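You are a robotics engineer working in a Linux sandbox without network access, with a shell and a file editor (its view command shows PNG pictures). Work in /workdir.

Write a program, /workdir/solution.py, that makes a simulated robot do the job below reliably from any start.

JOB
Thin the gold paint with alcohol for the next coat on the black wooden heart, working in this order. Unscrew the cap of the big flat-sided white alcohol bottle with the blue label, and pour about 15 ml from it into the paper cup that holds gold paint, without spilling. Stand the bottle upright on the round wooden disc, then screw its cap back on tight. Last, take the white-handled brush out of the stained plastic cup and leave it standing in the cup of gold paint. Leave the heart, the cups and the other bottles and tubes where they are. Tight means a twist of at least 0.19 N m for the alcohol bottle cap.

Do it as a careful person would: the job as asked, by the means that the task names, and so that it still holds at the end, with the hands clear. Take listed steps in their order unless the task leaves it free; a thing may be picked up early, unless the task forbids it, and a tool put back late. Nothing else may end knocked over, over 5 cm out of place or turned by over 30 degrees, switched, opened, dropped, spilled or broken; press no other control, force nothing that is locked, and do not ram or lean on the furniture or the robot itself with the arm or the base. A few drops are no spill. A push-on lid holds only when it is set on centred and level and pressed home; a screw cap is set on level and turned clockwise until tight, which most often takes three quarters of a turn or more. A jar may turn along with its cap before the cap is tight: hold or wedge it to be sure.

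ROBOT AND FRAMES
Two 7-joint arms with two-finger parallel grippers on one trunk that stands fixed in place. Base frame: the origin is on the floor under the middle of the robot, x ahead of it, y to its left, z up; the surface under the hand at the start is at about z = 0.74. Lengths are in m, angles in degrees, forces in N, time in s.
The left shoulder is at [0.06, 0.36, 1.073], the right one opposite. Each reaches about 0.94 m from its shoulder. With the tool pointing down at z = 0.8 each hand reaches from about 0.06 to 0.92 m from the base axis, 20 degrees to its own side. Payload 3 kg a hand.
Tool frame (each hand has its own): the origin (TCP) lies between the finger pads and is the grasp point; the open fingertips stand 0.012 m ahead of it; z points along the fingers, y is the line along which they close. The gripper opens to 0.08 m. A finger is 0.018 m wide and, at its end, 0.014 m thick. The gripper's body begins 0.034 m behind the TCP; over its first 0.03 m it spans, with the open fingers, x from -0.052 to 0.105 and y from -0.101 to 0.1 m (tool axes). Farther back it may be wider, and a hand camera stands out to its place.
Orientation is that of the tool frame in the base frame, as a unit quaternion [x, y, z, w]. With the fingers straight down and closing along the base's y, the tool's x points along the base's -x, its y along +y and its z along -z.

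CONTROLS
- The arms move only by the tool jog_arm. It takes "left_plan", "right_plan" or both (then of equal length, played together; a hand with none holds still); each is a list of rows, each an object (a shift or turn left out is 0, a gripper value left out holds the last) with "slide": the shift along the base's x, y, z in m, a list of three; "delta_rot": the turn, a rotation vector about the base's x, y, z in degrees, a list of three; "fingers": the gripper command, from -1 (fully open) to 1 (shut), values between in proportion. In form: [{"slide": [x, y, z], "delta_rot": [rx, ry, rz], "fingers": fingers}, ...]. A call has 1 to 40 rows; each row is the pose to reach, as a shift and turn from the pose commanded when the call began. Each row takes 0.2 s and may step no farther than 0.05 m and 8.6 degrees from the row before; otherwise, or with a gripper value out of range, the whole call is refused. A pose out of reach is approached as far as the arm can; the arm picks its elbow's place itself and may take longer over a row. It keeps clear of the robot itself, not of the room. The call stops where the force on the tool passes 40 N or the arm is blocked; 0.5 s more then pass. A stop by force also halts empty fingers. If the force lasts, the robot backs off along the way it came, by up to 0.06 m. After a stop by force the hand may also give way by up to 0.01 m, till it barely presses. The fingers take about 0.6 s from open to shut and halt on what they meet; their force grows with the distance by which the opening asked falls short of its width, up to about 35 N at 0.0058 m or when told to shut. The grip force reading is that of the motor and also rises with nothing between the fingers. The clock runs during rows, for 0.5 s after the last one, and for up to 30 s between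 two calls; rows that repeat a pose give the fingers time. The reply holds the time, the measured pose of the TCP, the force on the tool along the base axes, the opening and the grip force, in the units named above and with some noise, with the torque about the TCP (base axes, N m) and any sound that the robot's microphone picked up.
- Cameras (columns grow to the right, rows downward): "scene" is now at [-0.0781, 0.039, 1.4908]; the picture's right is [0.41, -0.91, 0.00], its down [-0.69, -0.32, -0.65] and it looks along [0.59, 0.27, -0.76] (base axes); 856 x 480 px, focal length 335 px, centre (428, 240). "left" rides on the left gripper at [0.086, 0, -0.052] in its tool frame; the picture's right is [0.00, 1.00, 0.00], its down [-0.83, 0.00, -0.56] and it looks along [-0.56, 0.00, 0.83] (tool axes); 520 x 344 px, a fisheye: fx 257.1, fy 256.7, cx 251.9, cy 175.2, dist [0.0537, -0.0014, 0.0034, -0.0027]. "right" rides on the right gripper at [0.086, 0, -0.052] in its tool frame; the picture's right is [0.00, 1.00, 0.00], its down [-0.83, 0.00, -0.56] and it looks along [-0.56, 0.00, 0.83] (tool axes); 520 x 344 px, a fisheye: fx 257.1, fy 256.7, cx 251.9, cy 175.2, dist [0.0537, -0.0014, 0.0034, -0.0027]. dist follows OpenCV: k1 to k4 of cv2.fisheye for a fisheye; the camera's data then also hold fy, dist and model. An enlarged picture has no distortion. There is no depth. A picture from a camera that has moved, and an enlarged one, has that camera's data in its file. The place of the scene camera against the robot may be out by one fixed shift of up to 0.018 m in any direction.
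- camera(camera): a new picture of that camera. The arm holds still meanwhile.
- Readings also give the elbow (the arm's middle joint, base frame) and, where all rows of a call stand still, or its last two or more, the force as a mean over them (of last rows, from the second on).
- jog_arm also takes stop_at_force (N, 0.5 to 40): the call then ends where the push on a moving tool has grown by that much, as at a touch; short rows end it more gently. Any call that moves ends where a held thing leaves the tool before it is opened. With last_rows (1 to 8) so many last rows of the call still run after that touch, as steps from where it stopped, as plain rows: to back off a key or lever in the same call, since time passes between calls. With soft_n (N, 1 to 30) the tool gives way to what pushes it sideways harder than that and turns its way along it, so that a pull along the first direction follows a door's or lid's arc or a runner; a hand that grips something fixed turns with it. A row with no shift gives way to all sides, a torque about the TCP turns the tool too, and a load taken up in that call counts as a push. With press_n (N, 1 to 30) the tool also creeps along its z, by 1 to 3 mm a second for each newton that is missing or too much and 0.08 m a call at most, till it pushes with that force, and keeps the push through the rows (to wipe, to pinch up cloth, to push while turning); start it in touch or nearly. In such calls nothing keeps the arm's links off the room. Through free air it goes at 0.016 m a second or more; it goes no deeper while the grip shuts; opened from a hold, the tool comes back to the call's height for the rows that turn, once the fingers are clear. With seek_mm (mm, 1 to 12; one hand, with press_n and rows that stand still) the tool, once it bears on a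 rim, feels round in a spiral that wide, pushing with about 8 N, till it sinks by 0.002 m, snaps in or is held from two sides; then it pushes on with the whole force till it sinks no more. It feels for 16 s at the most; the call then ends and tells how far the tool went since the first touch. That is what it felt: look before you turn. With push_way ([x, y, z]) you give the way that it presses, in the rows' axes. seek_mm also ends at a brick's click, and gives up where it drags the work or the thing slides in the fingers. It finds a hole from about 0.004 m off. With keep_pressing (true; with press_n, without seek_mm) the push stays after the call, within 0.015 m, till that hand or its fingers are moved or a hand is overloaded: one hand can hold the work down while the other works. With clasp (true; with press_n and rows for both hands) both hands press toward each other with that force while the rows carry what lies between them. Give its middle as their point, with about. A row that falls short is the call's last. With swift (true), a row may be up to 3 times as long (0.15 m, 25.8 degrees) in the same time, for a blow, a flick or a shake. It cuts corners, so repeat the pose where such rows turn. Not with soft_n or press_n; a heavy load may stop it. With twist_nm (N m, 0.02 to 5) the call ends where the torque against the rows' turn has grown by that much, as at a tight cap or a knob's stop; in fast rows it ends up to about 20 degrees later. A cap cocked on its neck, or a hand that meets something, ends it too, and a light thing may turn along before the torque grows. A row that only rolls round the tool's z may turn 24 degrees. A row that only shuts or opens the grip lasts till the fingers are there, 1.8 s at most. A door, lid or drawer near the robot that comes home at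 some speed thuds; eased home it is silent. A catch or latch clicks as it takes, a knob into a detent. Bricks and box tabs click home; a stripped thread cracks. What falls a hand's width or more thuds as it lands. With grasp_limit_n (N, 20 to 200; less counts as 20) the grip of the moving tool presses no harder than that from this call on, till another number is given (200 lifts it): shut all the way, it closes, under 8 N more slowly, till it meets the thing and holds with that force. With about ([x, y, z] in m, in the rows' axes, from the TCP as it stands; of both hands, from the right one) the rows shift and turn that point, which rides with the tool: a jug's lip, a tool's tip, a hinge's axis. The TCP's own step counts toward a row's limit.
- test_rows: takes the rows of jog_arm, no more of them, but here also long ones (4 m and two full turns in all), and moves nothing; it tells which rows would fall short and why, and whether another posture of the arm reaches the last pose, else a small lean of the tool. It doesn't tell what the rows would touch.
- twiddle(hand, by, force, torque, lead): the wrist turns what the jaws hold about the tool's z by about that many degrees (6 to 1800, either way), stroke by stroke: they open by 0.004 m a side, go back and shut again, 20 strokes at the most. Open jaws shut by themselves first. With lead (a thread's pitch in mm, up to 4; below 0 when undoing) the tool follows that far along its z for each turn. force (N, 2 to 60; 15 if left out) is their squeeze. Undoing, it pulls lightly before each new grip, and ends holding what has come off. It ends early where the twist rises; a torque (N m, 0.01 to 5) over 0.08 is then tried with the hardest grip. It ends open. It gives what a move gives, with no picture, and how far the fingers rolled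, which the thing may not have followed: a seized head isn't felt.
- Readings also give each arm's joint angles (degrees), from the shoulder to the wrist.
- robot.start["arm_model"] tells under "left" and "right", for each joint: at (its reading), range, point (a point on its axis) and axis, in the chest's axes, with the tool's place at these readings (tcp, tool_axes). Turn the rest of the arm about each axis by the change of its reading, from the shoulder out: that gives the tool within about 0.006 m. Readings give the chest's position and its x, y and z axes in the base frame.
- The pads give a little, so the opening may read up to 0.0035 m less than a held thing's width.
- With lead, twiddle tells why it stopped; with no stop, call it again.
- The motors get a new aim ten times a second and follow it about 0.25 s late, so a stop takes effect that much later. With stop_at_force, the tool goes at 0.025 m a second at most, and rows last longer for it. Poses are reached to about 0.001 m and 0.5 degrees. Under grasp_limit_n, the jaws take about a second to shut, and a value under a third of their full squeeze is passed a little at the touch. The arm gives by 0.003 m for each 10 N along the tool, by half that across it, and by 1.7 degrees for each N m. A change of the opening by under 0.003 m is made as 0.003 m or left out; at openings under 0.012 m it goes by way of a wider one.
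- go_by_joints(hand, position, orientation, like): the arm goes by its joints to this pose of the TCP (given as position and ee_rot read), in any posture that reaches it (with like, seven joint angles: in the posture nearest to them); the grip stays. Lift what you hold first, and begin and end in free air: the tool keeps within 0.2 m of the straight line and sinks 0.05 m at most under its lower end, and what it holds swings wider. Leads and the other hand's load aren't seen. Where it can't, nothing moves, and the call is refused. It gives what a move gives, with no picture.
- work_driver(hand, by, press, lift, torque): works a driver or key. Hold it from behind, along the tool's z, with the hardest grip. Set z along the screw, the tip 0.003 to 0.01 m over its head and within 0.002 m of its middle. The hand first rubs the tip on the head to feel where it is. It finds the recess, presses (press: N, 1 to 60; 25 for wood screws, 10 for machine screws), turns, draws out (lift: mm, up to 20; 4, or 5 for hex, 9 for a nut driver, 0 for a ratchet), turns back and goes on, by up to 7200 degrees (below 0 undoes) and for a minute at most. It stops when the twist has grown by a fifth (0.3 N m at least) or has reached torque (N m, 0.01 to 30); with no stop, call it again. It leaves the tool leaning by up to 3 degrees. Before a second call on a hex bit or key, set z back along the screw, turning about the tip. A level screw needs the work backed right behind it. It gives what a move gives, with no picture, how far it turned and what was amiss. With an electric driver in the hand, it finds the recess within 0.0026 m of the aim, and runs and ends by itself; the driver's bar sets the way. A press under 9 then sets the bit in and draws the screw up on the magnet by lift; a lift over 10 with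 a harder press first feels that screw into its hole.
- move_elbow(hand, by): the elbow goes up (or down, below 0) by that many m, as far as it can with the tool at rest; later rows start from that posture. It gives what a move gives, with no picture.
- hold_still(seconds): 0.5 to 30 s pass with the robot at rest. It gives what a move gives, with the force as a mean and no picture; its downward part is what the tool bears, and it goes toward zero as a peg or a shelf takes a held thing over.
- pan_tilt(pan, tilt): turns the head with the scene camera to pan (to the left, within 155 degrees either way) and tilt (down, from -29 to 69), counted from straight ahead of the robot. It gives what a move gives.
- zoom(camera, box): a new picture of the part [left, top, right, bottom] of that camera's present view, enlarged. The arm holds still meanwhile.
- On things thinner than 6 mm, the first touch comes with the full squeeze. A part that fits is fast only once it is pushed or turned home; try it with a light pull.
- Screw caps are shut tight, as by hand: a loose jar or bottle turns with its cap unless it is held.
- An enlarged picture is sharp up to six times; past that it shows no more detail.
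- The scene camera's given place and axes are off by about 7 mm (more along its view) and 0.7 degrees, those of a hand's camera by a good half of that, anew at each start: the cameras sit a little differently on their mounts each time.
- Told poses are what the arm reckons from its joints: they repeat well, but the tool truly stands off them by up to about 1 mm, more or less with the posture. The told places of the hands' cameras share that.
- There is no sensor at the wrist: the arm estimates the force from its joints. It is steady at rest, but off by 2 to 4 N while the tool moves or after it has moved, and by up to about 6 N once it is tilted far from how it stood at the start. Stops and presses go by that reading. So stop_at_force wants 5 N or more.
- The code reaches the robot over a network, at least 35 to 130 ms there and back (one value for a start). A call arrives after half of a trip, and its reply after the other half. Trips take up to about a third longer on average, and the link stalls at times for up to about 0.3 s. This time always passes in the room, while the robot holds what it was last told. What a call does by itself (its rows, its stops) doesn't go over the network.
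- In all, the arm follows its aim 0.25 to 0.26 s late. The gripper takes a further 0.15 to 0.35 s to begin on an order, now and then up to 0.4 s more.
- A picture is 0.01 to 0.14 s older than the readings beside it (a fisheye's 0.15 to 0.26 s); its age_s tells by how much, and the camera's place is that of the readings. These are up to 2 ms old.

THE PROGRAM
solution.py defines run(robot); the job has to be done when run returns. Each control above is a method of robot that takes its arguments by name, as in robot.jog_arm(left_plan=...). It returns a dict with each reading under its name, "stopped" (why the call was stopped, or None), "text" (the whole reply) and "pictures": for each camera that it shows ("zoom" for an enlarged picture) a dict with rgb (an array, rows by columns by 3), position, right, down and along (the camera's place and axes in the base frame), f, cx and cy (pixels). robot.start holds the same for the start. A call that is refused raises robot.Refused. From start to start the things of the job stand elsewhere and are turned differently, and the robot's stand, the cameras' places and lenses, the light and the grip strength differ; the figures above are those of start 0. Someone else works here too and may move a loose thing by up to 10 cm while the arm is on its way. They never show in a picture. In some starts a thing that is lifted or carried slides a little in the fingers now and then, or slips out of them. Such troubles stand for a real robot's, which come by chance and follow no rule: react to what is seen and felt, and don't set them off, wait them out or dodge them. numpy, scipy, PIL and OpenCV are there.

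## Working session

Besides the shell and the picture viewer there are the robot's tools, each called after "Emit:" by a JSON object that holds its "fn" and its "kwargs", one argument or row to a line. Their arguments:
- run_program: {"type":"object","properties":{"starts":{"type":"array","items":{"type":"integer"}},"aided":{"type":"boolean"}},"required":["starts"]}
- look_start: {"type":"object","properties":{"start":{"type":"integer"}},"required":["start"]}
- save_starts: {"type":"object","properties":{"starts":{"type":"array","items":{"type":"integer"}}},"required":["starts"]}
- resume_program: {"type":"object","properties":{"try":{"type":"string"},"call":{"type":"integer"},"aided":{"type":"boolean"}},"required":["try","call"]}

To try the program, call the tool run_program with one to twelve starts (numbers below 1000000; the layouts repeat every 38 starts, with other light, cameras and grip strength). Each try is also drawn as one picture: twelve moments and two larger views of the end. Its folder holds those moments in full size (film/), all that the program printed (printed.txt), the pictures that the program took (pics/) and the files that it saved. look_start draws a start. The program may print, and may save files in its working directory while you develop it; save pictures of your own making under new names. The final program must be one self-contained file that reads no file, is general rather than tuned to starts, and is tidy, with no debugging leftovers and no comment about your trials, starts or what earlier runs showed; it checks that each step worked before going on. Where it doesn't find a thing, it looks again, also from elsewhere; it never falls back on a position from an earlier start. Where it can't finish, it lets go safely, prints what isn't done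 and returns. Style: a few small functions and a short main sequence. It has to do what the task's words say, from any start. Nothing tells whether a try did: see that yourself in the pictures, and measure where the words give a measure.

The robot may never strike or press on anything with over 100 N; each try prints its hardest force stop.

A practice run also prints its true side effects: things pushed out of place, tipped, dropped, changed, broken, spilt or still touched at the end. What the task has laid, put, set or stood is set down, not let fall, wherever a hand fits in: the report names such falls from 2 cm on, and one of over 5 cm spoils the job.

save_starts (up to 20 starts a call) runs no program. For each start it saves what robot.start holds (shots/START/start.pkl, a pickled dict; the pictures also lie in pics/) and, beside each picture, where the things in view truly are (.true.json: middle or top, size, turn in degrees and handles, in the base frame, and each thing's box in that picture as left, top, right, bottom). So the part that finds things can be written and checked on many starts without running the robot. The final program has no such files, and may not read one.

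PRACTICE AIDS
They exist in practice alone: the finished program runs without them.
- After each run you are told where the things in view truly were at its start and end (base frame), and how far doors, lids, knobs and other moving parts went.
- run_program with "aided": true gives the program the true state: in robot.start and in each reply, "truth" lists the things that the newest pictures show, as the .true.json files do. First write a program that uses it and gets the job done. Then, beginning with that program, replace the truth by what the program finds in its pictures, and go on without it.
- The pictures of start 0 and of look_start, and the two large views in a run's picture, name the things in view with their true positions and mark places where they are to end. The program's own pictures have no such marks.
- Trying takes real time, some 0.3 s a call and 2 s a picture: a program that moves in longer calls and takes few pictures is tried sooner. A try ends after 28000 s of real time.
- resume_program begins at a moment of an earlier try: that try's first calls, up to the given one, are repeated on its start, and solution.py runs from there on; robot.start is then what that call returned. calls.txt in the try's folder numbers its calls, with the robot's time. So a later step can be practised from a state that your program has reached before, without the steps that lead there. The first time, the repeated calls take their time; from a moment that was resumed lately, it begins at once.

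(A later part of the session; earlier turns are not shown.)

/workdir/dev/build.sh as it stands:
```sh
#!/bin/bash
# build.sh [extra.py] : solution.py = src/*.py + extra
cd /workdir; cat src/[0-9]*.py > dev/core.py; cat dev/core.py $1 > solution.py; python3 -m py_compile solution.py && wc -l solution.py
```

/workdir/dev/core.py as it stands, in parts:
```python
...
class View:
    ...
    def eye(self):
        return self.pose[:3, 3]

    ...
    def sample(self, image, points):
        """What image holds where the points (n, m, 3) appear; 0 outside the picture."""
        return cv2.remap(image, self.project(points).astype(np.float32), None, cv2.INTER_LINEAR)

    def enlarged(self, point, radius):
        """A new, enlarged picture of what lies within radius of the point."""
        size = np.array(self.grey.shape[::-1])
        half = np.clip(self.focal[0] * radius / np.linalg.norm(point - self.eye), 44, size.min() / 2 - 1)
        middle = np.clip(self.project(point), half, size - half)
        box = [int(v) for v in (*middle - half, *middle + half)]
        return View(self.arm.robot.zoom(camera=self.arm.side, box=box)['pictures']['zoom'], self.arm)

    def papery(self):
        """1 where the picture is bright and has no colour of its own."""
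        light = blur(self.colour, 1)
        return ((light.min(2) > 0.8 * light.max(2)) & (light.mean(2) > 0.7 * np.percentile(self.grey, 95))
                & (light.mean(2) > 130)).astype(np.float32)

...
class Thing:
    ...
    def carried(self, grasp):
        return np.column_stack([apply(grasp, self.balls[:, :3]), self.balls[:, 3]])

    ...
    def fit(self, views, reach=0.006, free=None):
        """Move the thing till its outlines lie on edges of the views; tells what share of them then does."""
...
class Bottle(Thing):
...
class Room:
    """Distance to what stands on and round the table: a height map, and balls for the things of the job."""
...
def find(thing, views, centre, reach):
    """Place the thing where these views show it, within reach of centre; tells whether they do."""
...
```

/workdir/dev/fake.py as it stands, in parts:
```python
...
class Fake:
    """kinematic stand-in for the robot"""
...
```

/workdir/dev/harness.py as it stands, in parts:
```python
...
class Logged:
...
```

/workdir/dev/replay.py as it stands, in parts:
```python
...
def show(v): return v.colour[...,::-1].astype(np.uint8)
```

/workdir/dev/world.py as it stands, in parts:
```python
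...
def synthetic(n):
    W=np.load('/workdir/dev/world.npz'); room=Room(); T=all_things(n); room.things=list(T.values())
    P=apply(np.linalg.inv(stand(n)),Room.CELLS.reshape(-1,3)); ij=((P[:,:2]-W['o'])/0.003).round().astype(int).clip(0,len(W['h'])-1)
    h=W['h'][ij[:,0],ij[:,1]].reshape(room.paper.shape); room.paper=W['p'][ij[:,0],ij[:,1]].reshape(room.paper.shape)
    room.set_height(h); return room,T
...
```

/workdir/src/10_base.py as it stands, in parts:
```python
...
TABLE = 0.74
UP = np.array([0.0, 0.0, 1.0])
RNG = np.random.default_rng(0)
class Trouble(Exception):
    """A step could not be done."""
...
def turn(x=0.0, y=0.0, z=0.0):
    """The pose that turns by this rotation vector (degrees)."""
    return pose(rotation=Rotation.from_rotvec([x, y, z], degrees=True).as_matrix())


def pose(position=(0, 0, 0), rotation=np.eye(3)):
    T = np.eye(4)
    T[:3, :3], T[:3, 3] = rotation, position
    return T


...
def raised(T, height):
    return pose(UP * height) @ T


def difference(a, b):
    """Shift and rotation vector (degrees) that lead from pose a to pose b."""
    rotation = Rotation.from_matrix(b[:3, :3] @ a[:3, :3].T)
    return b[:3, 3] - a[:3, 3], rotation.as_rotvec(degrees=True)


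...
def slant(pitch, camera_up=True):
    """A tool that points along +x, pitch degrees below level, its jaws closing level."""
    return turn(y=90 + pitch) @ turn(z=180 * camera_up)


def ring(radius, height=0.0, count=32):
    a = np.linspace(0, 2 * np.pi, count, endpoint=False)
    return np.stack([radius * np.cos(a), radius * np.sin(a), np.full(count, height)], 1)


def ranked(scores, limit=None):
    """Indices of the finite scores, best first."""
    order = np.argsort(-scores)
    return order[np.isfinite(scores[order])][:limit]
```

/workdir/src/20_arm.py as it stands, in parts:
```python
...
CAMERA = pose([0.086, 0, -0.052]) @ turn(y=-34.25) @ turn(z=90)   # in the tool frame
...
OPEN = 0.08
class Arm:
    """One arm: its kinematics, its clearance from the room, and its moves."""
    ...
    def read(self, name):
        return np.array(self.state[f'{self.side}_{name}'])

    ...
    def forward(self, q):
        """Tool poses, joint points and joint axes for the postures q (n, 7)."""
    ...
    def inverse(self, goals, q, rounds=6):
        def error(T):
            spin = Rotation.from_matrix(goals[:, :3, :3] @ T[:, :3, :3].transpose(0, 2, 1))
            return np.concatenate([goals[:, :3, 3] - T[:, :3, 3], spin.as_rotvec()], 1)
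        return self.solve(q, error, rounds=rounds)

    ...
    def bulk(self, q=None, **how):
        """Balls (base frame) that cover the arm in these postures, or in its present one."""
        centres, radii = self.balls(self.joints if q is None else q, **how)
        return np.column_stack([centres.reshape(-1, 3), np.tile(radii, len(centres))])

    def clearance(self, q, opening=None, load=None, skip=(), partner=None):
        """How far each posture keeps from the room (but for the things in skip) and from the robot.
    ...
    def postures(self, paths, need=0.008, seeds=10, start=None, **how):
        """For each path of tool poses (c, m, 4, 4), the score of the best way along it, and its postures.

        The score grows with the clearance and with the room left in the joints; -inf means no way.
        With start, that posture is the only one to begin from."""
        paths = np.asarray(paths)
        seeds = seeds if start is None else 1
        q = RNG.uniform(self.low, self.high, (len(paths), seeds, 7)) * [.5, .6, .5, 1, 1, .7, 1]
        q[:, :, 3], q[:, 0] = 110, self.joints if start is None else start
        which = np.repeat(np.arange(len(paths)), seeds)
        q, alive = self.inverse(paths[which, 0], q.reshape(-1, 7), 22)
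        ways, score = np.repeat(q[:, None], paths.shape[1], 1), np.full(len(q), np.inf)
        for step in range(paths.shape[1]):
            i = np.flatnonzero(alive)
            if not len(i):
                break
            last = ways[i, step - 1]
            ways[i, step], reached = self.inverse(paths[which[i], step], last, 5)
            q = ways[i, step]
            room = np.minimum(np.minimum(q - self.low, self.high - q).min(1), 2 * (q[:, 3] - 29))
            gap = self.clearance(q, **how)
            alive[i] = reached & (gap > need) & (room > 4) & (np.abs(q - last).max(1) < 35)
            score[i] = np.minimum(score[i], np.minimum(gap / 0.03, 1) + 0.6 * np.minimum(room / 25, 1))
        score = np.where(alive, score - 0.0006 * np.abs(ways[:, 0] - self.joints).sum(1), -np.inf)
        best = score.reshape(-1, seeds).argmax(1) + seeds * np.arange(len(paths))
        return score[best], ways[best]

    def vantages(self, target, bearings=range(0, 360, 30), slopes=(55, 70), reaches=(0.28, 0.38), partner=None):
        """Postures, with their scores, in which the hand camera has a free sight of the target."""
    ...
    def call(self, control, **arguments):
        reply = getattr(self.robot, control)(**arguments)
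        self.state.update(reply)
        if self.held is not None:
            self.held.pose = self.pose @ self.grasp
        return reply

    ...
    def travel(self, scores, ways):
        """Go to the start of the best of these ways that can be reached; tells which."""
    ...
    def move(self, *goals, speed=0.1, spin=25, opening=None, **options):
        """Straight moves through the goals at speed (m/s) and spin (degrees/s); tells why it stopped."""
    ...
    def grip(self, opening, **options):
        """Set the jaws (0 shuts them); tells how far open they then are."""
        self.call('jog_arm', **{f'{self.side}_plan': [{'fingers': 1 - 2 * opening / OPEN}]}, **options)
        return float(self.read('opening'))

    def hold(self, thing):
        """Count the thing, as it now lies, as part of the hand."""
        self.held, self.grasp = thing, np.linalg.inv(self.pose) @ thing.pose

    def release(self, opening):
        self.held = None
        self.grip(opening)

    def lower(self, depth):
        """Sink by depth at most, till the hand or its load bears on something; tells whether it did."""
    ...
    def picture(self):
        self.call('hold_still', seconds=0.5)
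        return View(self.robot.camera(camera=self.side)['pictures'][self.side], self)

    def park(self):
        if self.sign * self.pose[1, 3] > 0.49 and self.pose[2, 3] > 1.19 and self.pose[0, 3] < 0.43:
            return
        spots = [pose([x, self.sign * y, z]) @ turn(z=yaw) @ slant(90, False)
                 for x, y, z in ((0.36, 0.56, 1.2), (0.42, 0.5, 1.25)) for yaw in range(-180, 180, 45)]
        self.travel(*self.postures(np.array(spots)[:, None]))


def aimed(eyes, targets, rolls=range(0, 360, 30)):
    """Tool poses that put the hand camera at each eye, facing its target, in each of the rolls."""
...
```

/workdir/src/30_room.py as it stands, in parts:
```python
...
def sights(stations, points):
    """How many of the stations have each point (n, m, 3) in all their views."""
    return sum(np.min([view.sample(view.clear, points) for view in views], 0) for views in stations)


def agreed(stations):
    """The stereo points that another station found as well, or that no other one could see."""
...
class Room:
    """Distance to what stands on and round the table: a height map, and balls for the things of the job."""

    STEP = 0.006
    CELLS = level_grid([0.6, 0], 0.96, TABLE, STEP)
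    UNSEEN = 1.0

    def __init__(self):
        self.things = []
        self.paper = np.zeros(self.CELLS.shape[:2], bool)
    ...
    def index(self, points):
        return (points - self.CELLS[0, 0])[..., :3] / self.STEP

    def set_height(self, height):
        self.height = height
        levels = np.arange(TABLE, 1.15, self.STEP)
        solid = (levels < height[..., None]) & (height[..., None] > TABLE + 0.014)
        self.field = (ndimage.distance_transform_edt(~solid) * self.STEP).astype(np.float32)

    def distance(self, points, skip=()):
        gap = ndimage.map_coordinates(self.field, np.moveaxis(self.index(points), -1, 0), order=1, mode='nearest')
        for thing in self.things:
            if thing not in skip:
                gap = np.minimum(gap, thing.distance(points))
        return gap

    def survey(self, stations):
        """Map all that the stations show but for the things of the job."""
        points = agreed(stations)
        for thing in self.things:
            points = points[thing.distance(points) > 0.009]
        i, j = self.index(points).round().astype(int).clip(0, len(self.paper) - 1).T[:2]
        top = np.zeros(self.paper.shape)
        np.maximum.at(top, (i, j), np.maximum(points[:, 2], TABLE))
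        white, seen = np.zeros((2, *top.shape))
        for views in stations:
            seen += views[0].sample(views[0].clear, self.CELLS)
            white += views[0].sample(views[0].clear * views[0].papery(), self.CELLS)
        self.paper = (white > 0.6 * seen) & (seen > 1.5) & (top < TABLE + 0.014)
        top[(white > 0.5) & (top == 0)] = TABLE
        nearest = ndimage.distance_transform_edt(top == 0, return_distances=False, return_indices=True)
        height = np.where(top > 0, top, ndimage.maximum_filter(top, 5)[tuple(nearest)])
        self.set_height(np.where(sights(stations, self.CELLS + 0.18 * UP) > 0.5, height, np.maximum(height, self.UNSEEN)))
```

```bash
cd /workdir; python3 - <<'E'
s=open('src/30_room.py').read()
old=s[s.index("    def survey(self, stations):"):]
new='''    def survey(self, stations):
        """Map what the stations show."""
        self.points = agreed(stations)
        seen = sum(views[0].sample(views[0].clear, self.CELLS) for views in stations)
        self.white = sum(views[0].sample(views[0].clear * views[0].papery(), self.CELLS) for views in stations)
        self.paper = (self.white > 0.6 * seen) & (seen > 1.5)
        self.known = sights(stations, self.CELLS + 0.18 * UP) > 0.5
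        self.erase(*self.things)

    def erase(self, *things):
        """Leave these things out of the height map, for their own shapes stand for them."""
        for thing in things:
            self.points = self.points[thing.distance(self.points) > 0.012]
            self.white[thing.distance(self.CELLS) < 0.012] = 1
        i, j = self.index(self.points).round().astype(int).clip(0, len(self.paper) - 1).T[:2]
        top = np.zeros(self.paper.shape)
        np.maximum.at(top, (i, j), np.maximum(self.points[:, 2], TABLE))
        top[(self.white > 0.5) & (top == 0)] = TABLE
        nearest = ndimage.distance_transform_edt(top == 0, return_distances=False, return_indices=True)
        height = np.where(top > 0, top, ndimage.maximum_filter(top, 5)[tuple(nearest)])
        self.set_height(np.where(self.known, height, np.maximum(height, self.UNSEEN)))

    def spots(self, radius, skip=()):
        """Places on the bare table with this much room round them."""
        bare = ndimage.distance_transform_edt(self.paper) * self.STEP > min(radius, 0.06)
        places = self.CELLS[::8, ::8][bare[::8, ::8]]
        return places[self.distance(places + 0.02 * UP, skip) > radius]
'''
s=s.replace(old,new)
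s=s.replace('''"""Distance to what stands on and round the table: a height map, and balls for the things of the job."""''','''"""Distance to what stands on and round the table: a height map, and shapes for the things of the job."""''')
open('src/30_room.py','w').write(s)
E
cat > src/40_handling.py <<'E'


# ---------------------------------------------------------------- looking, picking up and putting down

def search(thing, arms):
    """Look from above for a thing that is not where it was: near there first, then farther round."""
    centre = thing.place + UP * thing.circle[1]
    for reach, slopes, reaches in ((0.13, (65, 85), (0.3, 0.4)), (0.2, (50, 65, 80), (0.36, 0.46)), (0.45, (55, 75), (0.5,))):
        arm, (scores, ways) = max(((arm, arm.vantages(centre, slopes=slopes, reaches=reaches)) for arm in arms),
                                  key=lambda choice: choice[1][0].max())
        views = []
        for _ in range(3):
            if np.isfinite(scores).any():
                arm.travel(scores, ways)
                views.append(arm.picture())
                eyes = (arm.forward(ways[:, 0])[0] @ CAMERA)[:, :3, 3]
                scores[np.linalg.norm(eyes - views[-1].eye, axis=1) < 0.12] = -np.inf
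        if views and find(thing, views, centre, reach):
            return arm.room.erase(thing)
    raise Trouble(f'the {thing.name} is nowhere to be seen')


def unmoved(thing, views):
    """Refit the thing to the views; tells whether it is still about where it was."""
    before = thing.pose
    return find(thing, views, thing.place, 0.012) and np.linalg.norm(difference(before, thing.pose)[1]) < 12


def idle(arm):
    """This arm and the other one, as far as their hands are empty; this one at least."""
    return [arm] if arm.other.held else [arm, arm.other]


def approach(arm, thing, paths, **how):
    """Go to the start of the best of these tool paths (in the thing's frame), with the thing seen to be there."""
    for _ in range(4):
        i = arm.travel(*arm.postures(thing.pose @ paths, skip=[thing], **how))
        if unmoved(thing, [arm.picture()]):
            return thing.pose @ paths[i]
        search(thing, idle(arm))
        if not arm.other.held:
            arm.other.park()
    raise Trouble(f'the {thing.name} does not stay in its place')


def from_above(tools, height=0.06):
    """Paths that come straight down to each of these tool poses."""
    return np.stack([raised(tools, height), tools], 1)


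def cap_grips(pitches, step=15):
    """Tool poses in the cap's frame that put the pads on its sides, the fingertips above its lower edge."""
    return np.array([turn(z=bearing) @ pose(UP * np.interp(pitch, [45, 90], [0.0122, 0.0095])) @ slant(pitch) @ pose(UP * -0.004)
                     for pitch in pitches for bearing in range(0, 360, step)])


def grasp(arm, thing, width):
    """Shut the jaws on the thing; tells whether they met it."""
    if abs(arm.grip(0) - width + 0.0008) < 0.003:
        arm.hold(thing)
    return arm.held is thing


def lift(arm, height):
    """Lift what the hand holds, gently at first; tells whether it came along."""
    width, start = arm.read('opening'), arm.pose
    stopped = arm.move(raised(start, 0.015), speed=0.02) or arm.move(raised(start, height), speed=0.08)
    return not stopped and arm.read('opening') > width - 0.003


def put_down(arm, places, opening):
    """Set what the hand holds down in the best of these poses, let go and rise."""
    paths = from_above(places @ np.linalg.inv(arm.grasp))
    above, goal = paths[arm.travel(*arm.postures(paths, opening=opening))]
    arm.move(raised(goal, 0.02), speed=0.06)
    if not arm.lower(0.03):
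        raise Trouble(f'the {arm.held.name} meets no table')
    thing = arm.held
    arm.release(opening)
    thing.pose = pose(UP * (thing.floor - goal[2, 3]) + UP * 0) @ goal @ arm.grasp
    arm.move(above)
E
echo
```

```text
(no output)
```

```bash
cd /workdir; python3 - <<'E'
s=open('src/40_handling.py').read()
s=s[:s.index("def put_down(")]+'''def put_down(arm, places, opening, merits=0):
    """Set what the hand holds down in the best of these poses, let go and rise."""
    thing, paths = arm.held, from_above(places @ np.linalg.inv(arm.grasp))
    scores, ways = arm.postures(paths, need=0.005, opening=opening)
    i = arm.travel(scores + merits, ways)
    arm.move(raised(paths[i, 1], 0.02), speed=0.06)
    if not arm.lower(0.03):
        raise Trouble(f'the {thing.name} meets no table')
    arm.release(opening)
    thing.pose = places[i]
    arm.move(paths[i, 0])
'''
open('src/40_handling.py','w').write(s)
E
cat > src/50_open.py <<'E'


# ---------------------------------------------------------------- opening the bottle

CAP_SEAT = pose(UP * 0.154)                              # the tight cap, in the bottle's frame
HOLD = pose([-0.024, 0, 0.09]) @ slant(22, False)        # the tool that holds the bottle's body, likewise
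HOLD_PATH = np.array([pose([-0.07, 0, 0.025]) @ HOLD, HOLD, raised(HOLD, 0.08)])
FLIPS = np.array([np.eye(4), turn(z=180)])
SWEEP = np.array([(*p, 0.03) for z in (-0.062, -0.095) for p in ring(0.085, z, 12)])   # of a hand that rolls


def standing(places, step=30):
    """Upright poses at these places, in all headings."""
    return np.array([pose(place) @ turn(z=yaw) for place in np.atleast_2d(places) for yaw in range(0, 360, step)])


def over_cap(arm, place, bottle, partner):
    """Ways for this hand to come straight down on the cap of a bottle in that pose, and roll there."""
    paths = from_above(place @ CAP_SEAT @ cap_grips([90], 30))
    return arm.postures(paths, seeds=3, skip=[bottle], opening=0.05, load=SWEEP, partner=partner)


def workplaces(holder, bottle, places, count=30):
    """How well this hand can hold the bottle in each of these poses while the other one works on its cap."""
    scores, ways = holder.postures(places[:, None] @ HOLD_PATH, seeds=5, skip=[bottle])
    merits = np.full(len(places), -np.inf)
    for i in ranked(scores, count):
        merits[i] = min(scores[i], over_cap(holder.other, places[i], bottle, holder.bulk(ways[i, :2]))[0].max())
    return merits, ways


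def fetch(arms, bottle, places, merits):
    """Carry the bottle by its cap to the best of these poses that a hand can give it."""
    grips = CAP_SEAT @ cap_grips((90, 65, 45))
    paths = np.stack([raised(grips, height) for height in (0.06, 0, 0.06, 0.13, 0.2)], 1)
    places, merits = (places[:, None] @ FLIPS).reshape(-1, 4, 4), np.repeat(merits, 2)
    choices = []
    for arm in arms:
        scores = arm.postures(bottle.pose @ paths, skip=[bottle], opening=0.05)[0]
        for i in ranked(scores, 10):
            ends = arm.postures(from_above(places @ grips[i]), seeds=4, skip=[bottle], opening=0.05)[0]
            choices.append((min(scores[i], np.minimum(ends, merits).max()) + 0.1 * scores[i], arm, i))
    choices = sorted((choice for choice in choices if np.isfinite(choice[0])), key=lambda choice: -choice[0])
    if not choices:
        raise Trouble('no hand can fetch the bottle')
    arm = choices[0][1]
    arm.grip(0.05)
    above, grip, *_ = approach(arm, bottle, paths[[i for _, owner, i in choices if owner is arm][:4]])
    arm.move(above, grip, speed=0.06)
    if grasp(arm, bottle, 0.029) and lift(arm, 0.2):
        put_down(arm, places, 0.05, merits)
    else:
        arm.release(0.05)
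        arm.move(raised(arm.pose, 0.05))
    arm.park()


def make_ready(holder, bottle):
    """See to it that the bottle stands where this hand can hold it and the other one can open it."""
    for _ in range(5):
        if workplaces(holder, bottle, bottle.pose @ FLIPS)[0].max() > 0.5:
            return
        places = standing(holder.room.spots(0.09, [bottle]))
        merits = workplaces(holder, bottle, places)[0]
        fetch([holder, holder.other], bottle, places[ranked(merits)], merits[ranked(merits)])
    raise Trouble('the bottle does not get to a place where it can be opened')


def take_hold(holder, bottle):
    """Grip the standing bottle's body, with the other hand over its top; tells whether the bottle was there."""
    helper, places = holder.other, bottle.pose @ FLIPS
    holder.grip(OPEN)
    i = holder.travel(*workplaces(holder, bottle, places))
    bottle.pose = places[i]
    ahead = holder.postures((bottle.pose @ HOLD_PATH)[None], start=holder.joints, need=0, skip=[bottle])[1][0, :2]
    helper.travel(*over_cap(helper, bottle.pose, bottle, holder.bulk(ahead)))
    if not unmoved(bottle, [helper.picture()]):
        return False
    holder.move(*bottle.pose @ HOLD_PATH[:2], speed=0.06)
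    return grasp(holder, bottle, 0.051)


def unscrew(holder, bottle, cap):
    """Twist the cap off the bottle that this hand holds."""
    opener = holder.other
    bottle.fit([opener.picture()], 0.004)
    holder.hold(bottle)
    grips = bottle.pose @ CAP_SEAT @ cap_grips([90], 2)
    grip = min(grips, key=lambda tool: np.abs(tool - opener.pose)[:3, :3].sum())
    opener.move(raised(grip, 0.05), grip, speed=0.05)
    for _ in range(3):
        reply = opener.call('twiddle', hand=opener.side, by=-900, force=30, torque=1.0, lead=-3)
        if 'come off' in reply['text'] and opener.read('opening') < 0.032:
            break
    else:
        raise Trouble('the cap does not come off')
    cap.pose = pose(opener.pose[:3, 3] - UP * 0.0135)
    opener.hold(cap)
    if not lift(opener, 0.06):
        raise Trouble('the cap was lost')
    bottle.parts = Bottle.OPEN
E
dev/build.sh; cd dev; cat > t_plan.py <<'E'
from world import *
import fake,core,time
def setup(n):
    room,T=synthetic(n); T['tumbler'].brush=T['brush']
    robot=fake.Fake(n); state=dict(robot.start)
    R,L=arms=[Arm(robot,state,s,room) for s in('right','left')]; L.other,R.other=R,L
    return robot,room,T,arms
core.unmoved=lambda t,v:True
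core.grasp=lambda arm,t,w:(arm.grip(w),arm.hold(t),True)[2]
core.Arm.lower=lambda s,d:(s.move(raised(s.pose,-(d-0.01))),True)[1]
core.Arm.picture=lambda s:None
LIP=np.array([0.011,0,0.166])
def tipped(cup,bearing,spare,tilt):
    foot=np.interp(tilt,[0,25,55],[0.14,0.09,0.015])+spare
    h=max(0.086+spare/2,foot+0.166*np.cos(np.radians(tilt))+0.027*np.sin(np.radians(tilt)))
    return pose(cup.place+UP*h)@turn(z=bearing)@pose([-0.008,0,0])@turn(y=tilt)@pose(-LIP)
if __name__=='__main__':
  for n in map(int,sys.argv[1:]):
    t=time.time(); robot,room,T,arms=setup(n); b=T['bottle']
    for a in arms: a.park()
    out=f'{n}: '; sc=[]
    for a in arms:
        opts=list(itertools.product(range(0,360,15),(0,0.02,0.04,0.07,0.11)))
        P=np.array([[tipped(T['cup'],be,sp,ti)@HOLD for ti in (0,15,30,45,58,72,86,100)] for be,sp in opts])
        s,w=a.postures(P,seeds=6,skip=[b],opening=0.051,load=b.carried(np.linalg.inv(HOLD)))
        s2=s-8*np.array(opts)[:,1]; i=s2.argmax()
        pl=standing(T['disc'].place+0.006*UP,15); sd,_=a.postures(pl[:,None]@HOLD_PATH[[2,1,0]],skip=[b,T['disc']])
        out+=f'{a.side[0]} pour {np.isfinite(s).sum()} best {s[i]:.2f} {opts[i]} disc {np.isfinite(sd).sum()} {sd.max():.2f} | '; sc.append(min(s2.max(),sd.max()))
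    print(out,f'{time.time()-t:.0f}s',flush=True)
E
export OMP_NUM_THREADS=1; (python3 t_plan.py $(seq 0 18) > /tmp/a.txt 2>&1 &  python3 t_plan.py $(seq 19 37) > /tmp/b.txt 2>&1; wait); cat /tmp/a.txt /tmp/b.txt
```

```text
1076 solution.py
0: r pour 15 best 1.25 (105, 0.04) disc 1 0.65 | l pour 38 best 1.38 (45, 0.04) disc 8 0.98 |  3s
1: r pour 10 best 1.21 (60, 0.04) disc 1 0.57 | l pour 65 best 1.44 (45, 0.04) disc 4 0.85 |  2s
2: r pour 11 best 1.29 (90, 0.04) disc 0 -inf | l pour 61 best 1.40 (255, 0.04) disc 6 0.86 |  2s
3: r pour 1 best 0.63 (15, 0.11) disc 0 -inf | l pour 0 best -inf (0, 0) disc 0 -inf |  2s
4: r pour 9 best 1.06 (75, 0.02) disc 1 0.15 | l pour 37 best 1.42 (30, 0.04) disc 3 0.89 |  2s
5: r pour 16 best 1.32 (60, 0.07) disc 0 -inf | l pour 6 best 1.37 (255, 0.11) disc 14 1.03 |  2s
6: r pour 13 best 0.98 (270, 0.04) disc 1 0.36 | l pour 61 best 1.41 (255, 0.04) disc 10 1.01 |  2s
7: r pour 0 best -inf (0, 0) disc 0 -inf | l pour 24 best 1.10 (45, 0.02) disc 6 0.95 |  2s
8: r pour 18 best 1.35 (90, 0.04) disc 1 0.86 | l pour 37 best 1.28 (60, 0.04) disc 6 0.98 |  3s
9: r pour 13 best 1.01 (75, 0.04) disc 2 0.71 | l pour 15 best 1.24 (75, 0.07) disc 9 1.00 |  3s
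10: r pour 15 best 1.24 (75, 0.04) disc 0 -inf | l pour 58 best 1.36 (270, 0.04) disc 8 0.98 |  2s
11: r pour 15 best 1.27 (60, 0.07) disc 1 0.44 | l pour 73 best 1.43 (240, 0.04) disc 14 1.00 |  2s
12: r pour 0 best -inf (0, 0) disc 1 0.39 | l pour 0 best -inf (0, 0) disc 10 1.00 |  2s
13: r pour 12 best 0.96 (60, 0.02) disc 0 -inf | l pour 44 best 1.37 (60, 0.04) disc 7 0.99 |  3s
14: r pour 5 best 1.28 (105, 0.11) disc 0 -inf | l pour 27 best 1.30 (60, 0.04) disc 8 0.95 |  3s
15: r pour 0 best -inf (0, 0) disc 1 0.69 | l pour 0 best -inf (0, 0) disc 12 1.00 |  2s
16: r pour 11 best 0.82 (60, 0.02) disc 1 0.22 | l pour 50 best 1.40 (255, 0.04) disc 4 0.92 |  2s
17: r pour 7 best 1.20 (180, 0.11) disc 0 -inf | l pour 0 best -inf (0, 0) disc 0 -inf |  2s
18: r pour 0 best -inf (0, 0) disc 0 -inf | l pour 14 best 1.18 (75, 0.07) disc 6 0.99 |  3s
19: r pour 13 best 0.94 (45, 0.04) disc 0 -inf | l pour 34 best 1.13 (75, 0.02) disc 7 1.01 |  3s
20: r pour 5 best 1.00 (60, 0.04) disc 0 -inf | l pour 53 best 1.44 (45, 0.04) disc 6 0.84 |  2s
21: r pour 16 best 1.24 (60, 0.07) disc 0 -inf | l pour 54 best 1.34 (285, 0.04) disc 9 0.99 |  2s
22: r pour 14 best 1.17 (315, 0.07) disc 0 -inf | l pour 0 best -inf (0, 0) disc 0 -inf |  2s
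23: r pour 0 best -inf (0, 0) disc 0 -inf | l pour 3 best 0.87 (90, 0.11) disc 7 1.03 |  2s
24: r pour 0 best -inf (0, 0) disc 0 -inf | l pour 20 best 0.89 (30, 0.02) disc 6 0.96 |  2s
25: r pour 17 best 1.28 (60, 0.07) disc 1 0.35 | l pour 12 best 1.02 (60, 0.04) disc 12 1.01 |  2s
26: r pour 14 best 0.87 (195, 0.02) disc 0 -inf | l pour 3 best 0.77 (30, 0.02) disc 0 -inf |  2s
27: r pour 6 best 1.11 (90, 0.07) disc 0 -inf | l pour 24 best 0.98 (75, 0.02) disc 7 1.00 |  3s
28: r pour 0 best -inf (0, 0) disc 1 0.39 | l pour 21 best 1.28 (60, 0.04) disc 8 1.04 |  3s
29: r pour 7 best 0.91 (60, 0.02) disc 0 -inf | l pour 29 best 1.28 (0, 0.04) disc 4 0.98 |  2s
30: r pour 14 best 1.13 (120, 0.07) disc 0 -inf | l pour 5 best 1.37 (240, 0.11) disc 6 0.97 |  2s
31: r pour 0 best -inf (0, 0) disc 2 0.56 | l pour 0 best -inf (0, 0) disc 10 1.00 |  3s
32: r pour 0 best -inf (0, 0) disc 0 -inf | l pour 29 best 1.43 (60, 0.04) disc 10 1.01 |  2s
33: r pour 0 best -inf (0, 0) disc 0 -inf | l pour 25 best 1.33 (60, 0.04) disc 8 1.02 |  3s
34: r pour 0 best -inf (0, 0) disc 1 0.69 | l pour 0 best -inf (0, 0) disc 11 1.02 |  2s
35: r pour 0 best -inf (0, 0) disc 0 -inf | l pour 52 best 1.17 (270, 0.02) disc 13 1.04 |  3s
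36: r pour 4 best 1.20 (285, 0.11) disc 0 -inf | l pour 0 best -inf (0, 0) disc 0 -inf |  3s
37: r pour 9 best 0.96 (345, 0.04) disc 0 -inf | l pour 25 best 1.35 (30, 0.04) disc 0 -inf |  3s
```

```bash
cd /workdir/dev; cat > t_p2.py <<'E'
from t_plan import *
for n in (13,3):
    robot,room,T,arms=setup(n); b=T['bottle']
    for a in arms: a.park()
    for a in arms:
        print(n,a.side,a.low,a.high)
        for az in range(0,360,20):
            G=pose(T['disc'].place+0.006*UP)@turn(z=az)@HOLD
            q=RNG.uniform(a.low,a.high,(200,7)); q,ok=a.inverse(np.tile(G,(200,1,1)),q,40); q=q[ok]
            if not len(q): continue
            rm=np.minimum(np.minimum(q-a.low,a.high-q).min(1),2*(q[:,3]-29)); gap=a.clearance(q,skip=[b,T['disc']])
            i=np.argmax(np.minimum(gap/0.03,1)+0.6*np.minimum(rm/25,1))
            print('  az',az,len(q),'best room',rm.max().round(),'best gap',gap.max().round(3),'both',((rm>4)&(gap>0.008)).sum(),q[i].round(),rm[i].round(),gap[i].round(3))
E
python3 t_p2.py
```

```text
13 right [-164.  -99. -164.    6. -164.  -33. -209.] [164.  99. 164. 174. 164. 179. 119.]
  az 0 81 best room 18.0 best gap -0.024 both 0 [ -23.  -79.  115.  152. -146.   -3. -105.] 18.0 -0.024
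  az 20 11 best room 8.0 best gap -0.024 both 0 [ 161.   74.  -58.  164. -152.   22. -101.] 3.0 -0.025
  az 40 12 best room 6.0 best gap -0.053 both 0 [  80.  -86. -136.  168.  158.   31.   77.] 6.0 -0.053
  az 60 44 best room 9.0 best gap -0.022 both 0 [-86.  72.  63. 160. 146.  13. 110.] 9.0 -0.022
  az 80 95 best room 19.0 best gap 0.018 both 5 [  96.  -69. -106.  165.   76.    2. -175.] 9.0 0.018
  az 100 66 best room 19.0 best gap 0.018 both 6 [ -84.  -88.  107.  160.  133.  146. -151.] 11.0 0.018
  az 120 65 best room 32.0 best gap 0.018 both 5 [  84.   73.  -75.  143.   96.  135. -176.] 26.0 0.018
  az 140 70 best room 40.0 best gap 0.018 both 5 [  79.   69.  -72.  129.   78.  131. -186.] 23.0 0.017
  az 160 89 best room 49.0 best gap 0.018 both 1 [  83.   83.  -76.  117.   71.  141. -199.] 10.0 0.018
  az 180 77 best room 55.0 best gap 0.004 both 0 [ 131.  -98. -102.  113.  -39.  110. -108.] 1.0 0.004
  az 200 68 best room 53.0 best gap -0.058 both 0 [ -19.   57.   53.  109.  -18.  103. -145.] 42.0 -0.064
  az 220 82 best room 49.0 best gap -0.033 both 0 [ -21.   76.   68.  104.  -39.  121. -139.] 23.0 -0.037
  az 240 102 best room 45.0 best gap 0.0 both 0 [-66. -99. 100. 107.  42. 118. 112.] 0.0 0.0
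  az 260 89 best room 37.0 best gap 0.005 both 0 [ -15.   99.   84.  109.  -71.  151. -147.] 0.0 0.005
  az 280 86 best room 36.0 best gap 0.013 both 0 [ -14.   99.   83.  120.  -84.  156. -162.] 0.0 0.013
  az 300 71 best room 27.0 best gap 0.001 both 0 [-25. -99. 112. 140.  44.  71.  90.] 0.0 0.001
  az 320 74 best room 22.0 best gap 0.016 both 9 [ -13.   69.   74.  148. -101.  131. -189.] 20.0 0.016
  az 340 83 best room 15.0 best gap 0.018 both 4 [ -22.   69.   73.  163. -124.  129. -204.] 5.0 0.018
13 left [-164.  -99. -164.    6. -164.  -33. -209.] [164.  99. 164. 174. 164. 179. 119.]
  az 0 44 best room 17.0 best gap -0.024 both 0 [146.  80. -67. 129.   2.  17. 102.] 17.0 -0.024
  az 20 29 best room 15.0 best gap -0.019 both 0 [141.  80. -67. 114.   7.  45. 104.] 15.0 -0.019
  az 40 45 best room 12.0 best gap -0.048 both 0 [132.  87. -70.  94.  16.  73. 105.] 12.0 -0.048
  az 60 57 best room 7.0 best gap 0.013 both 18 [  45.   79.   60.   65.  -89.  134. -203.] 6.0 0.013
  az 160 59 best room -1.0 best gap 0.018 both 0 [  44.   82.   13.   28.   23.  129. -143.] -1.0 0.018
  az 180 64 best room 39.0 best gap 0.005 both 0 [  25.   64.   28.   71.   22.   98. -136.] 35.0 0.004
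  az 200 67 best room 51.0 best gap 0.015 both 33 [  32.   49.   12.   92.   47.   85. -142.] 50.0 0.014
  az 220 70 best room 60.0 best gap 0.018 both 43 [ -84.  -73.  112.  110.  116.  122. -145.] 26.0 0.018
  az 240 71 best room 52.0 best gap 0.018 both 43 [ -74.  -68.  113.  126.  130.  111. -138.] 31.0 0.018
  az 260 87 best room 43.0 best gap 0.018 both 55 [ -16.   62.   67.  126.  104.   12. -181.] 28.0 0.018
  az 280 41 best room 17.0 best gap 0.018 both 20 [  18.   30.   34.  134.  147.   42. -183.] 17.0 0.018
  az 320 28 best room 18.0 best gap 0.018 both 16 [ 112.   34.  -43.  133. -146.   39. -172.] 18.0 0.018
  az 340 90 best room 23.0 best gap 0.018 both 37 [ 141.   72.  -72.  125. -100.    3. -176.] 23.0 0.018
3 right [-164.  -99. -164.    6. -164.  -33. -209.] [164.  99. 164. 174. 164. 179. 119.]
  az 0 71 best room 13.0 best gap -0.002 both 0 [-153.  -67.  153.   60. -155.    9. -177.] 9.0 -0.002
  az 20 69 best room 17.0 best gap 0.012 both 2 [ -10.   68.   31.   60.  150.    8. -183.] 14.0 0.01
  az 40 67 best room 37.0 best gap 0.014 both 0 [ -29.   82.   63.   72.   44.    2. -118.] 17.0 0.006
  az 60 52 best room 30.0 best gap 0.018 both 9 [  31.   90.  -68.   60.  148.   80. -106.] 9.0 0.017
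  az 320 38 best room 14.0 best gap 0.003 both 0 [ -15.   92.   72.   62. -153.   81.  105.] 7.0 0.003
  az 340 32 best room 13.0 best gap -0.012 both 0 [ 50.  86. -67.  75. -25.  -3. 104.] 13.0 -0.015
3 left [-164.  -99. -164.    6. -164.  -33. -209.] [164.  99. 164. 174. 164. 179. 119.]
```

```bash
cd /workdir; sed -i 's/ \* \[.5, .6, .5, 1, 1, .7, 1\]/ * [.6, .9, .7, 1, 1, .9, 1]/' src/20_arm.py; dev/build.sh; cd dev; cat > t_p3.py <<'E'
from t_plan import *
def tipped(cup,bearing,side,spare,tilt):
    foot=np.interp(tilt,[0,25,55],[0.14,0.09,0.015])+spare
    h=max(0.086+spare/2,foot+0.166*np.cos(np.radians(tilt))+0.03*np.sin(np.radians(tilt)))
    return pose(cup.place+UP*h)@turn(z=bearing)@pose([-0.008,0,0])@turn(y=tilt)@pose(-LIP)@turn(z=side)
for n in map(int,sys.argv[1:]):
    t=time.time(); robot,room,T,arms=setup(n); b=T['bottle']
    for a in arms: a.park()
    opts=list(itertools.product(range(0,360,20),(0,35,-35,60,-60),(0.02,0.05,0.1)))
    B=np.array([[tipped(T['cup'],*o,ti) for ti in (100,86,72,58,45,30,15,0)] for o in opts])
    for p,h in ((22,0.09),(35,0.1),(45,0.105)):
      out=f'{n} p{p}: '; H=pose([-0.024,0,h])@slant(p,False); HP=np.array([pose([-0.06,0,0.04])@H,H,raised(H,0.08)])
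      for a in arms:
        s,w=a.postures(B@H,seeds=5,skip=[b],opening=0.051,load=b.carried(np.linalg.inv(H)))
        s2=s-8*np.array(opts)[:,2]; i=s2.argmax()
        pl=standing(T['disc'].place+0.006*UP,15); sd,_=a.postures(pl[:,None]@HP[[2,1,0]],seeds=30,skip=[b,T['disc']])
        out+=f'{a.side[0]} pour {np.isfinite(s).sum():3d} {s[i]:.2f} {opts[i]} disc {np.isfinite(sd).sum()} {sd.max():.2f} | '
      print(out,f'{time.time()-t:.0f}s',flush=True)
E
export OMP_NUM_THREADS=1; (python3 t_p3.py 3 17 26 36 37 22 13 > /tmp/a.txt 2>&1 &  python3 t_p3.py 12 15 31 34 23 5 14 > /tmp/b.txt 2>&1; wait); cat /tmp/a.txt /tmp/b.txt
```

```text
1076 solution.py
3 p22: r pour   0 -inf (0, 0, 0.02) disc 0 -inf | l pour   0 -inf (0, 0, 0.02) disc 0 -inf |  2s
3 p35: r pour   0 -inf (0, 0, 0.02) disc 4 0.89 | l pour   0 -inf (0, 0, 0.02) disc 0 -inf |  3s
3 p45: r pour   0 -inf (0, 0, 0.02) disc 4 1.35 | l pour   0 -inf (0, 0, 0.02) disc 0 -inf |  3s
17 p22: r pour  20 1.36 (100, 60, 0.1) disc 0 -inf | l pour  27 1.08 (20, -35, 0.02) disc 0 -inf |  2s
17 p35: r pour  20 1.34 (60, 35, 0.1) disc 2 0.93 | l pour  24 1.41 (20, -35, 0.05) disc 0 -inf |  3s
17 p45: r pour  17 0.99 (40, 35, 0.05) disc 9 1.08 | l pour  20 1.41 (20, -35, 0.05) disc 0 -inf |  3s
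26 p22: r pour  20 1.01 (140, 35, 0.05) disc 0 -inf | l pour  26 1.42 (20, -35, 0.05) disc 0 -inf |  2s
26 p35: r pour  35 1.13 (40, 35, 0.05) disc 3 1.04 | l pour  26 1.43 (0, -35, 0.05) disc 0 -inf |  3s
26 p45: r pour  24 1.46 (40, 35, 0.1) disc 4 1.29 | l pour  22 1.41 (20, -35, 0.05) disc 0 -inf |  4s
36 p22: r pour   5 1.31 (260, 35, 0.1) disc 0 -inf | l pour   0 -inf (0, 0, 0.02) disc 0 -inf |  2s
36 p35: r pour   4 0.69 (260, 35, 0.05) disc 0 -inf | l pour   0 -inf (0, 0, 0.02) disc 0 -inf |  3s
36 p45: r pour   1 0.72 (60, -35, 0.1) disc 3 0.84 | l pour   0 -inf (0, 0, 0.02) disc 0 -inf |  4s
37 p22: r pour  22 1.09 (180, 0, 0.02) disc 0 -inf | l pour  53 1.44 (20, -35, 0.05) disc 0 -inf |  3s
37 p35: r pour  26 1.06 (20, 0, 0.02) disc 1 0.43 | l pour  49 1.42 (20, -35, 0.05) disc 0 -inf |  4s
37 p45: r pour  29 1.31 (320, -35, 0.05) disc 2 1.25 | l pour  42 1.43 (20, -35, 0.05) disc 0 -inf |  5s
22 p22: r pour  21 1.49 (60, 0, 0.1) disc 0 -inf | l pour   0 -inf (0, 0, 0.02) disc 0 -inf |  3s
22 p35: r pour  22 1.48 (60, 0, 0.1) disc 6 1.03 | l pour   0 -inf (0, 0, 0.02) disc 5 1.33 |  4s
22 p45: r pour  19 1.46 (60, 0, 0.1) disc 9 1.05 | l pour   0 -inf (0, 0, 0.02) disc 7 1.35 |  5s
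13 p22: r pour  16 1.18 (80, 0, 0.05) disc 2 0.44 | l pour  56 1.25 (340, 60, 0.02) disc 7 1.00 |  3s
13 p35: r pour  14 1.31 (40, 0, 0.05) disc 8 1.27 | l pour  68 1.22 (340, 60, 0.02) disc 9 1.40 |  4s
13 p45: r pour   9 1.33 (0, 0, 0.1) disc 13 1.10 | l pour  69 1.24 (20, 0, 0.02) disc 14 1.42 |  5s
12 p22: r pour   7 1.42 (0, 60, 0.1) disc 2 0.54 | l pour  16 1.05 (20, -35, 0.05) disc 11 1.00 |  3s
12 p35: r pour   9 1.42 (340, 60, 0.1) disc 5 0.93 | l pour   9 1.33 (80, -60, 0.1) disc 13 1.41 |  3s
12 p45: r pour   5 0.97 (320, 35, 0.05) disc 4 1.21 | l pour   3 1.21 (240, 35, 0.1) disc 13 1.41 |  4s
15 p22: r pour   5 1.43 (0, 60, 0.1) disc 4 0.82 | l pour  16 1.27 (40, -35, 0.05) disc 15 1.00 |  2s
15 p35: r pour   7 1.38 (100, -35, 0.1) disc 5 1.23 | l pour  10 0.78 (20, -35, 0.02) disc 18 1.40 |  3s
15 p45: r pour   4 1.20 (340, 60, 0.1) disc 10 1.36 | l pour   3 1.06 (80, -35, 0.1) disc 20 1.41 |  3s
31 p22: r pour   4 1.39 (340, 60, 0.1) disc 3 0.46 | l pour  16 1.43 (40, -35, 0.1) disc 13 1.01 |  2s
31 p35: r pour   1 1.29 (320, 60, 0.1) disc 8 1.11 | l pour  12 1.39 (80, -35, 0.1) disc 14 1.41 |  3s
31 p45: r pour   2 1.09 (300, 60, 0.1) disc 10 1.31 | l pour   7 1.40 (80, -35, 0.1) disc 13 1.41 |  3s
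34 p22: r pour   9 1.06 (0, 35, 0.05) disc 1 0.64 | l pour  23 1.28 (40, -35, 0.05) disc 14 1.02 |  2s
34 p35: r pour   6 1.44 (340, 35, 0.1) disc 7 1.20 | l pour  14 1.43 (20, -35, 0.1) disc 15 1.43 |  3s
34 p45: r pour   6 1.35 (340, 60, 0.1) disc 12 1.19 | l pour   5 1.39 (80, -35, 0.1) disc 19 1.43 |  4s
23 p22: r pour   0 -inf (0, 0, 0.02) disc 0 -inf | l pour   1 0.85 (80, 0, 0.1) disc 10 1.04 |  2s
23 p35: r pour   0 -inf (0, 0, 0.02) disc 6 1.25 | l pour   1 0.72 (80, 0, 0.1) disc 15 1.44 |  3s
23 p45: r pour   0 -inf (0, 0, 0.02) disc 8 1.18 | l pour   0 -inf (0, 0, 0.02) disc 15 1.43 |  4s
5 p22: r pour  16 1.43 (80, 0, 0.1) disc 4 0.69 | l pour  19 1.17 (60, -35, 0.05) disc 14 1.03 |  3s
5 p35: r pour  10 1.40 (100, 0, 0.1) disc 8 1.14 | l pour  18 1.18 (60, -35, 0.05) disc 19 1.43 |  3s
5 p45: r pour   8 1.45 (340, 35, 0.1) disc 14 1.29 | l pour  14 1.42 (60, -35, 0.1) disc 19 1.43 |  4s
14 p22: r pour   9 0.94 (40, 35, 0.02) disc 0 -inf | l pour  13 1.24 (0, 60, 0.02) disc 9 0.97 |  3s
14 p35: r pour   3 0.71 (20, 35, 0.05) disc 3 0.98 | l pour  19 1.42 (40, 0, 0.05) disc 10 1.38 |  3s
14 p45: r pour   0 -inf (0, 0, 0.02) disc 3 1.20 | l pour  17 1.22 (80, -35, 0.05) disc 16 1.38 |  4s
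```

```bash
cd /workdir; python3 - <<'E'
import json,glob
for f in sorted(glob.glob('runs/00[3-9]*/log.jsonl')):
    L=[json.loads(l) for l in open(f)]
    for i,e in enumerate(L):
        if e['name']=='twiddle':
            p=[x for x in L[:i] if 'left_joint angles' in x['r']][-1]['r']
            print(f,e['args'],p['clock'],p['left_joint angles'],p['left_position'],'->',e['r']['clock'],e['r']['left_joint angles'],e['r']['left_position']); print(e['r']['text'][:400]); print(e['r']['text'][-400:]); print([k for k in e['r']])
E
```

```text
runs/006_start13/log.jsonl {'hand': 'left', 'by': -900, 'force': 30, 'torque': 1.0, 'lead': -3} 43.7 [28.5, 11.1, 18.0, 132.3, -5.7, 37.4, -59.4] [0.4197, -0.0209, 0.9051] -> 81.8 [39.4, 9.3, 7.2, 132.7, -1.9, 37.7, 98.0] [0.4199, -0.0202, 0.9144]
clock: 81.8
left_position: [0.4199, -0.0202, 0.9144]
left_ee_rot: [-0.423, 0.906, -0.004, 0.002]
left_wrist_force: [0.1, 0.6, -1.1]
left_ft_torque: [-0.07, 0.08, -0.1]
left_opening: 0.0281
left_grip_force: 25.1
left_joint angles: [39.4, 9.3, 7.2, 132.7, -1.9, 37.7, 98.0]
left_elbow: [0.1549, 0.2691, 1.372]
right_position: [0.4115, -0.0436, 0.8304]
right_ee_rot: [-0.475, 0.68, 0.32, 0.458]
right_wr
_torque: [0.29, -0.23, -0.05]
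right_opening: 0.0505
right_grip_force: 42.1
right_joint angles: [-29.6, 34.2, 54.7, 147.0, 134.6, 40.0, -192.1]
right_elbow: [0.282, -0.4079, 1.308]
chest position: [-0.0, -0.0002, 1.0728]
chest axes: [[1.0, 0.0, 0.0], [0.0, 1.0, 0.0], [0.0, 0.0, 1.0]]
head pan, tilt: [12.4, 44.5]
fingers rolled: -520.0
strokes: 4
stopped: it has come off its thread and is still held
['stopped', 'text', 'clock', 'left_position', 'left_ee_rot', 'left_wrist_force', 'left_ft_torque', 'left_opening', 'left_grip_force', 'left_joint angles', 'left_elbow', 'right_position', 'right_ee_rot', 'right_wrist_force', 'right_ft_torque', 'right_opening', 'right_grip_force', 'right_joint angles', 'right_elbow', 'chest position', 'chest axes', 'head pan, tilt', 'fingers rolled', 'strokes', 'truth']
```

```bash
cd /workdir; ls runs/006_start13/pics runs/006_start13/film runs/005_start13/pics runs/004_start13/pics runs/003_start5/pics | grep -v json | tr '\n' ' '
```

```text
runs/003_start5/pics: 000_left.png 000_right.png 000_scene.png 001_zoom.png 002_zoom.png 003_zoom.png 004_zoom.png 008_left.png 009_zoom.png  runs/004_start13/pics: 000_left.png 000_right.png 000_scene.png 005_left.png 006_zoom.png 008_left.png 009_zoom.png 015_left.png 016_zoom.png 018_left.png 019_zoom.png 021_left.png 022_zoom.png  runs/005_start13/pics: 000_left.png 000_right.png 000_scene.png  runs/006_start13/film: 00_0s.png 01_7s.png 02_12s.png 03_19s.png 04_25s.png 05_31s.png 06_41s.png 07_44s.png 08_44s.png 09_82s.png 10_82s.png 11_82s.png  runs/006_start13/pics: 000_left.png 000_right.png 000_scene.png 004_left.png 006_left.png 008_left.png 010_left.png 013_left.png 015_left.png 018_left.png 024_left.png 030_right.png 032_right.png 035_left.png 037_left.png 038_scene.png 039_scene.png 040_zoom.png 043_left.png 044_scene.png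 045_zoom.png 
```

View /workdir/runs/006_start13/film.png

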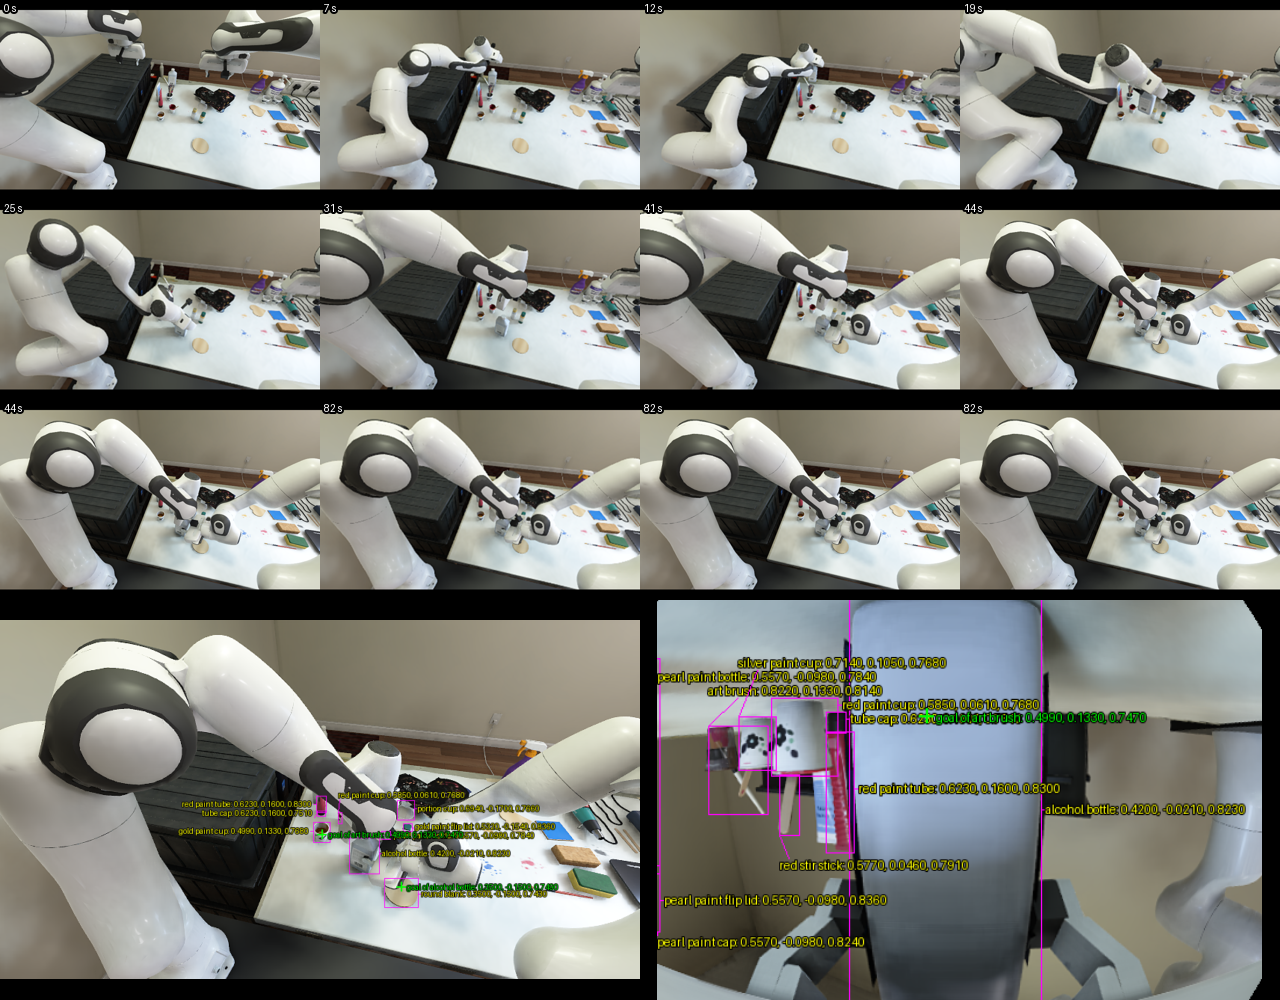

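```bash
cd /workdir; cat > dev/x_hand.py <<'E'

def run(robot):
    import sys,time; sys.path.insert(0,'/workdir/dev'); from harness import Logged
    robot=Logged(robot); state=dict(robot.start); room=Room()
    L,R=[Arm(robot,state,s,room) for s in('left','right')]; L.other,R.other=R,L
    R.park(); L.grip(0.05)
    c=np.array([0.5,0.15,1.15])
    L.travel(*L.postures((pose(c)@slant(90,False))[None,None]))
    R.travel(*R.postures(aimed(c+[0,-0.32,0.05],c+[0,0,0.05])[:,None]))
    for yaw in (0,45,90):
        L.travel(*L.postures((pose(c)@turn(z=-yaw)@slant(90,False))[None,None]))
        v=R.picture(); v.enlarged(c+[0,0,0.06],0.115)
E
dev/build.sh dev/x_hand.py
```

```text
1088 solution.py
```

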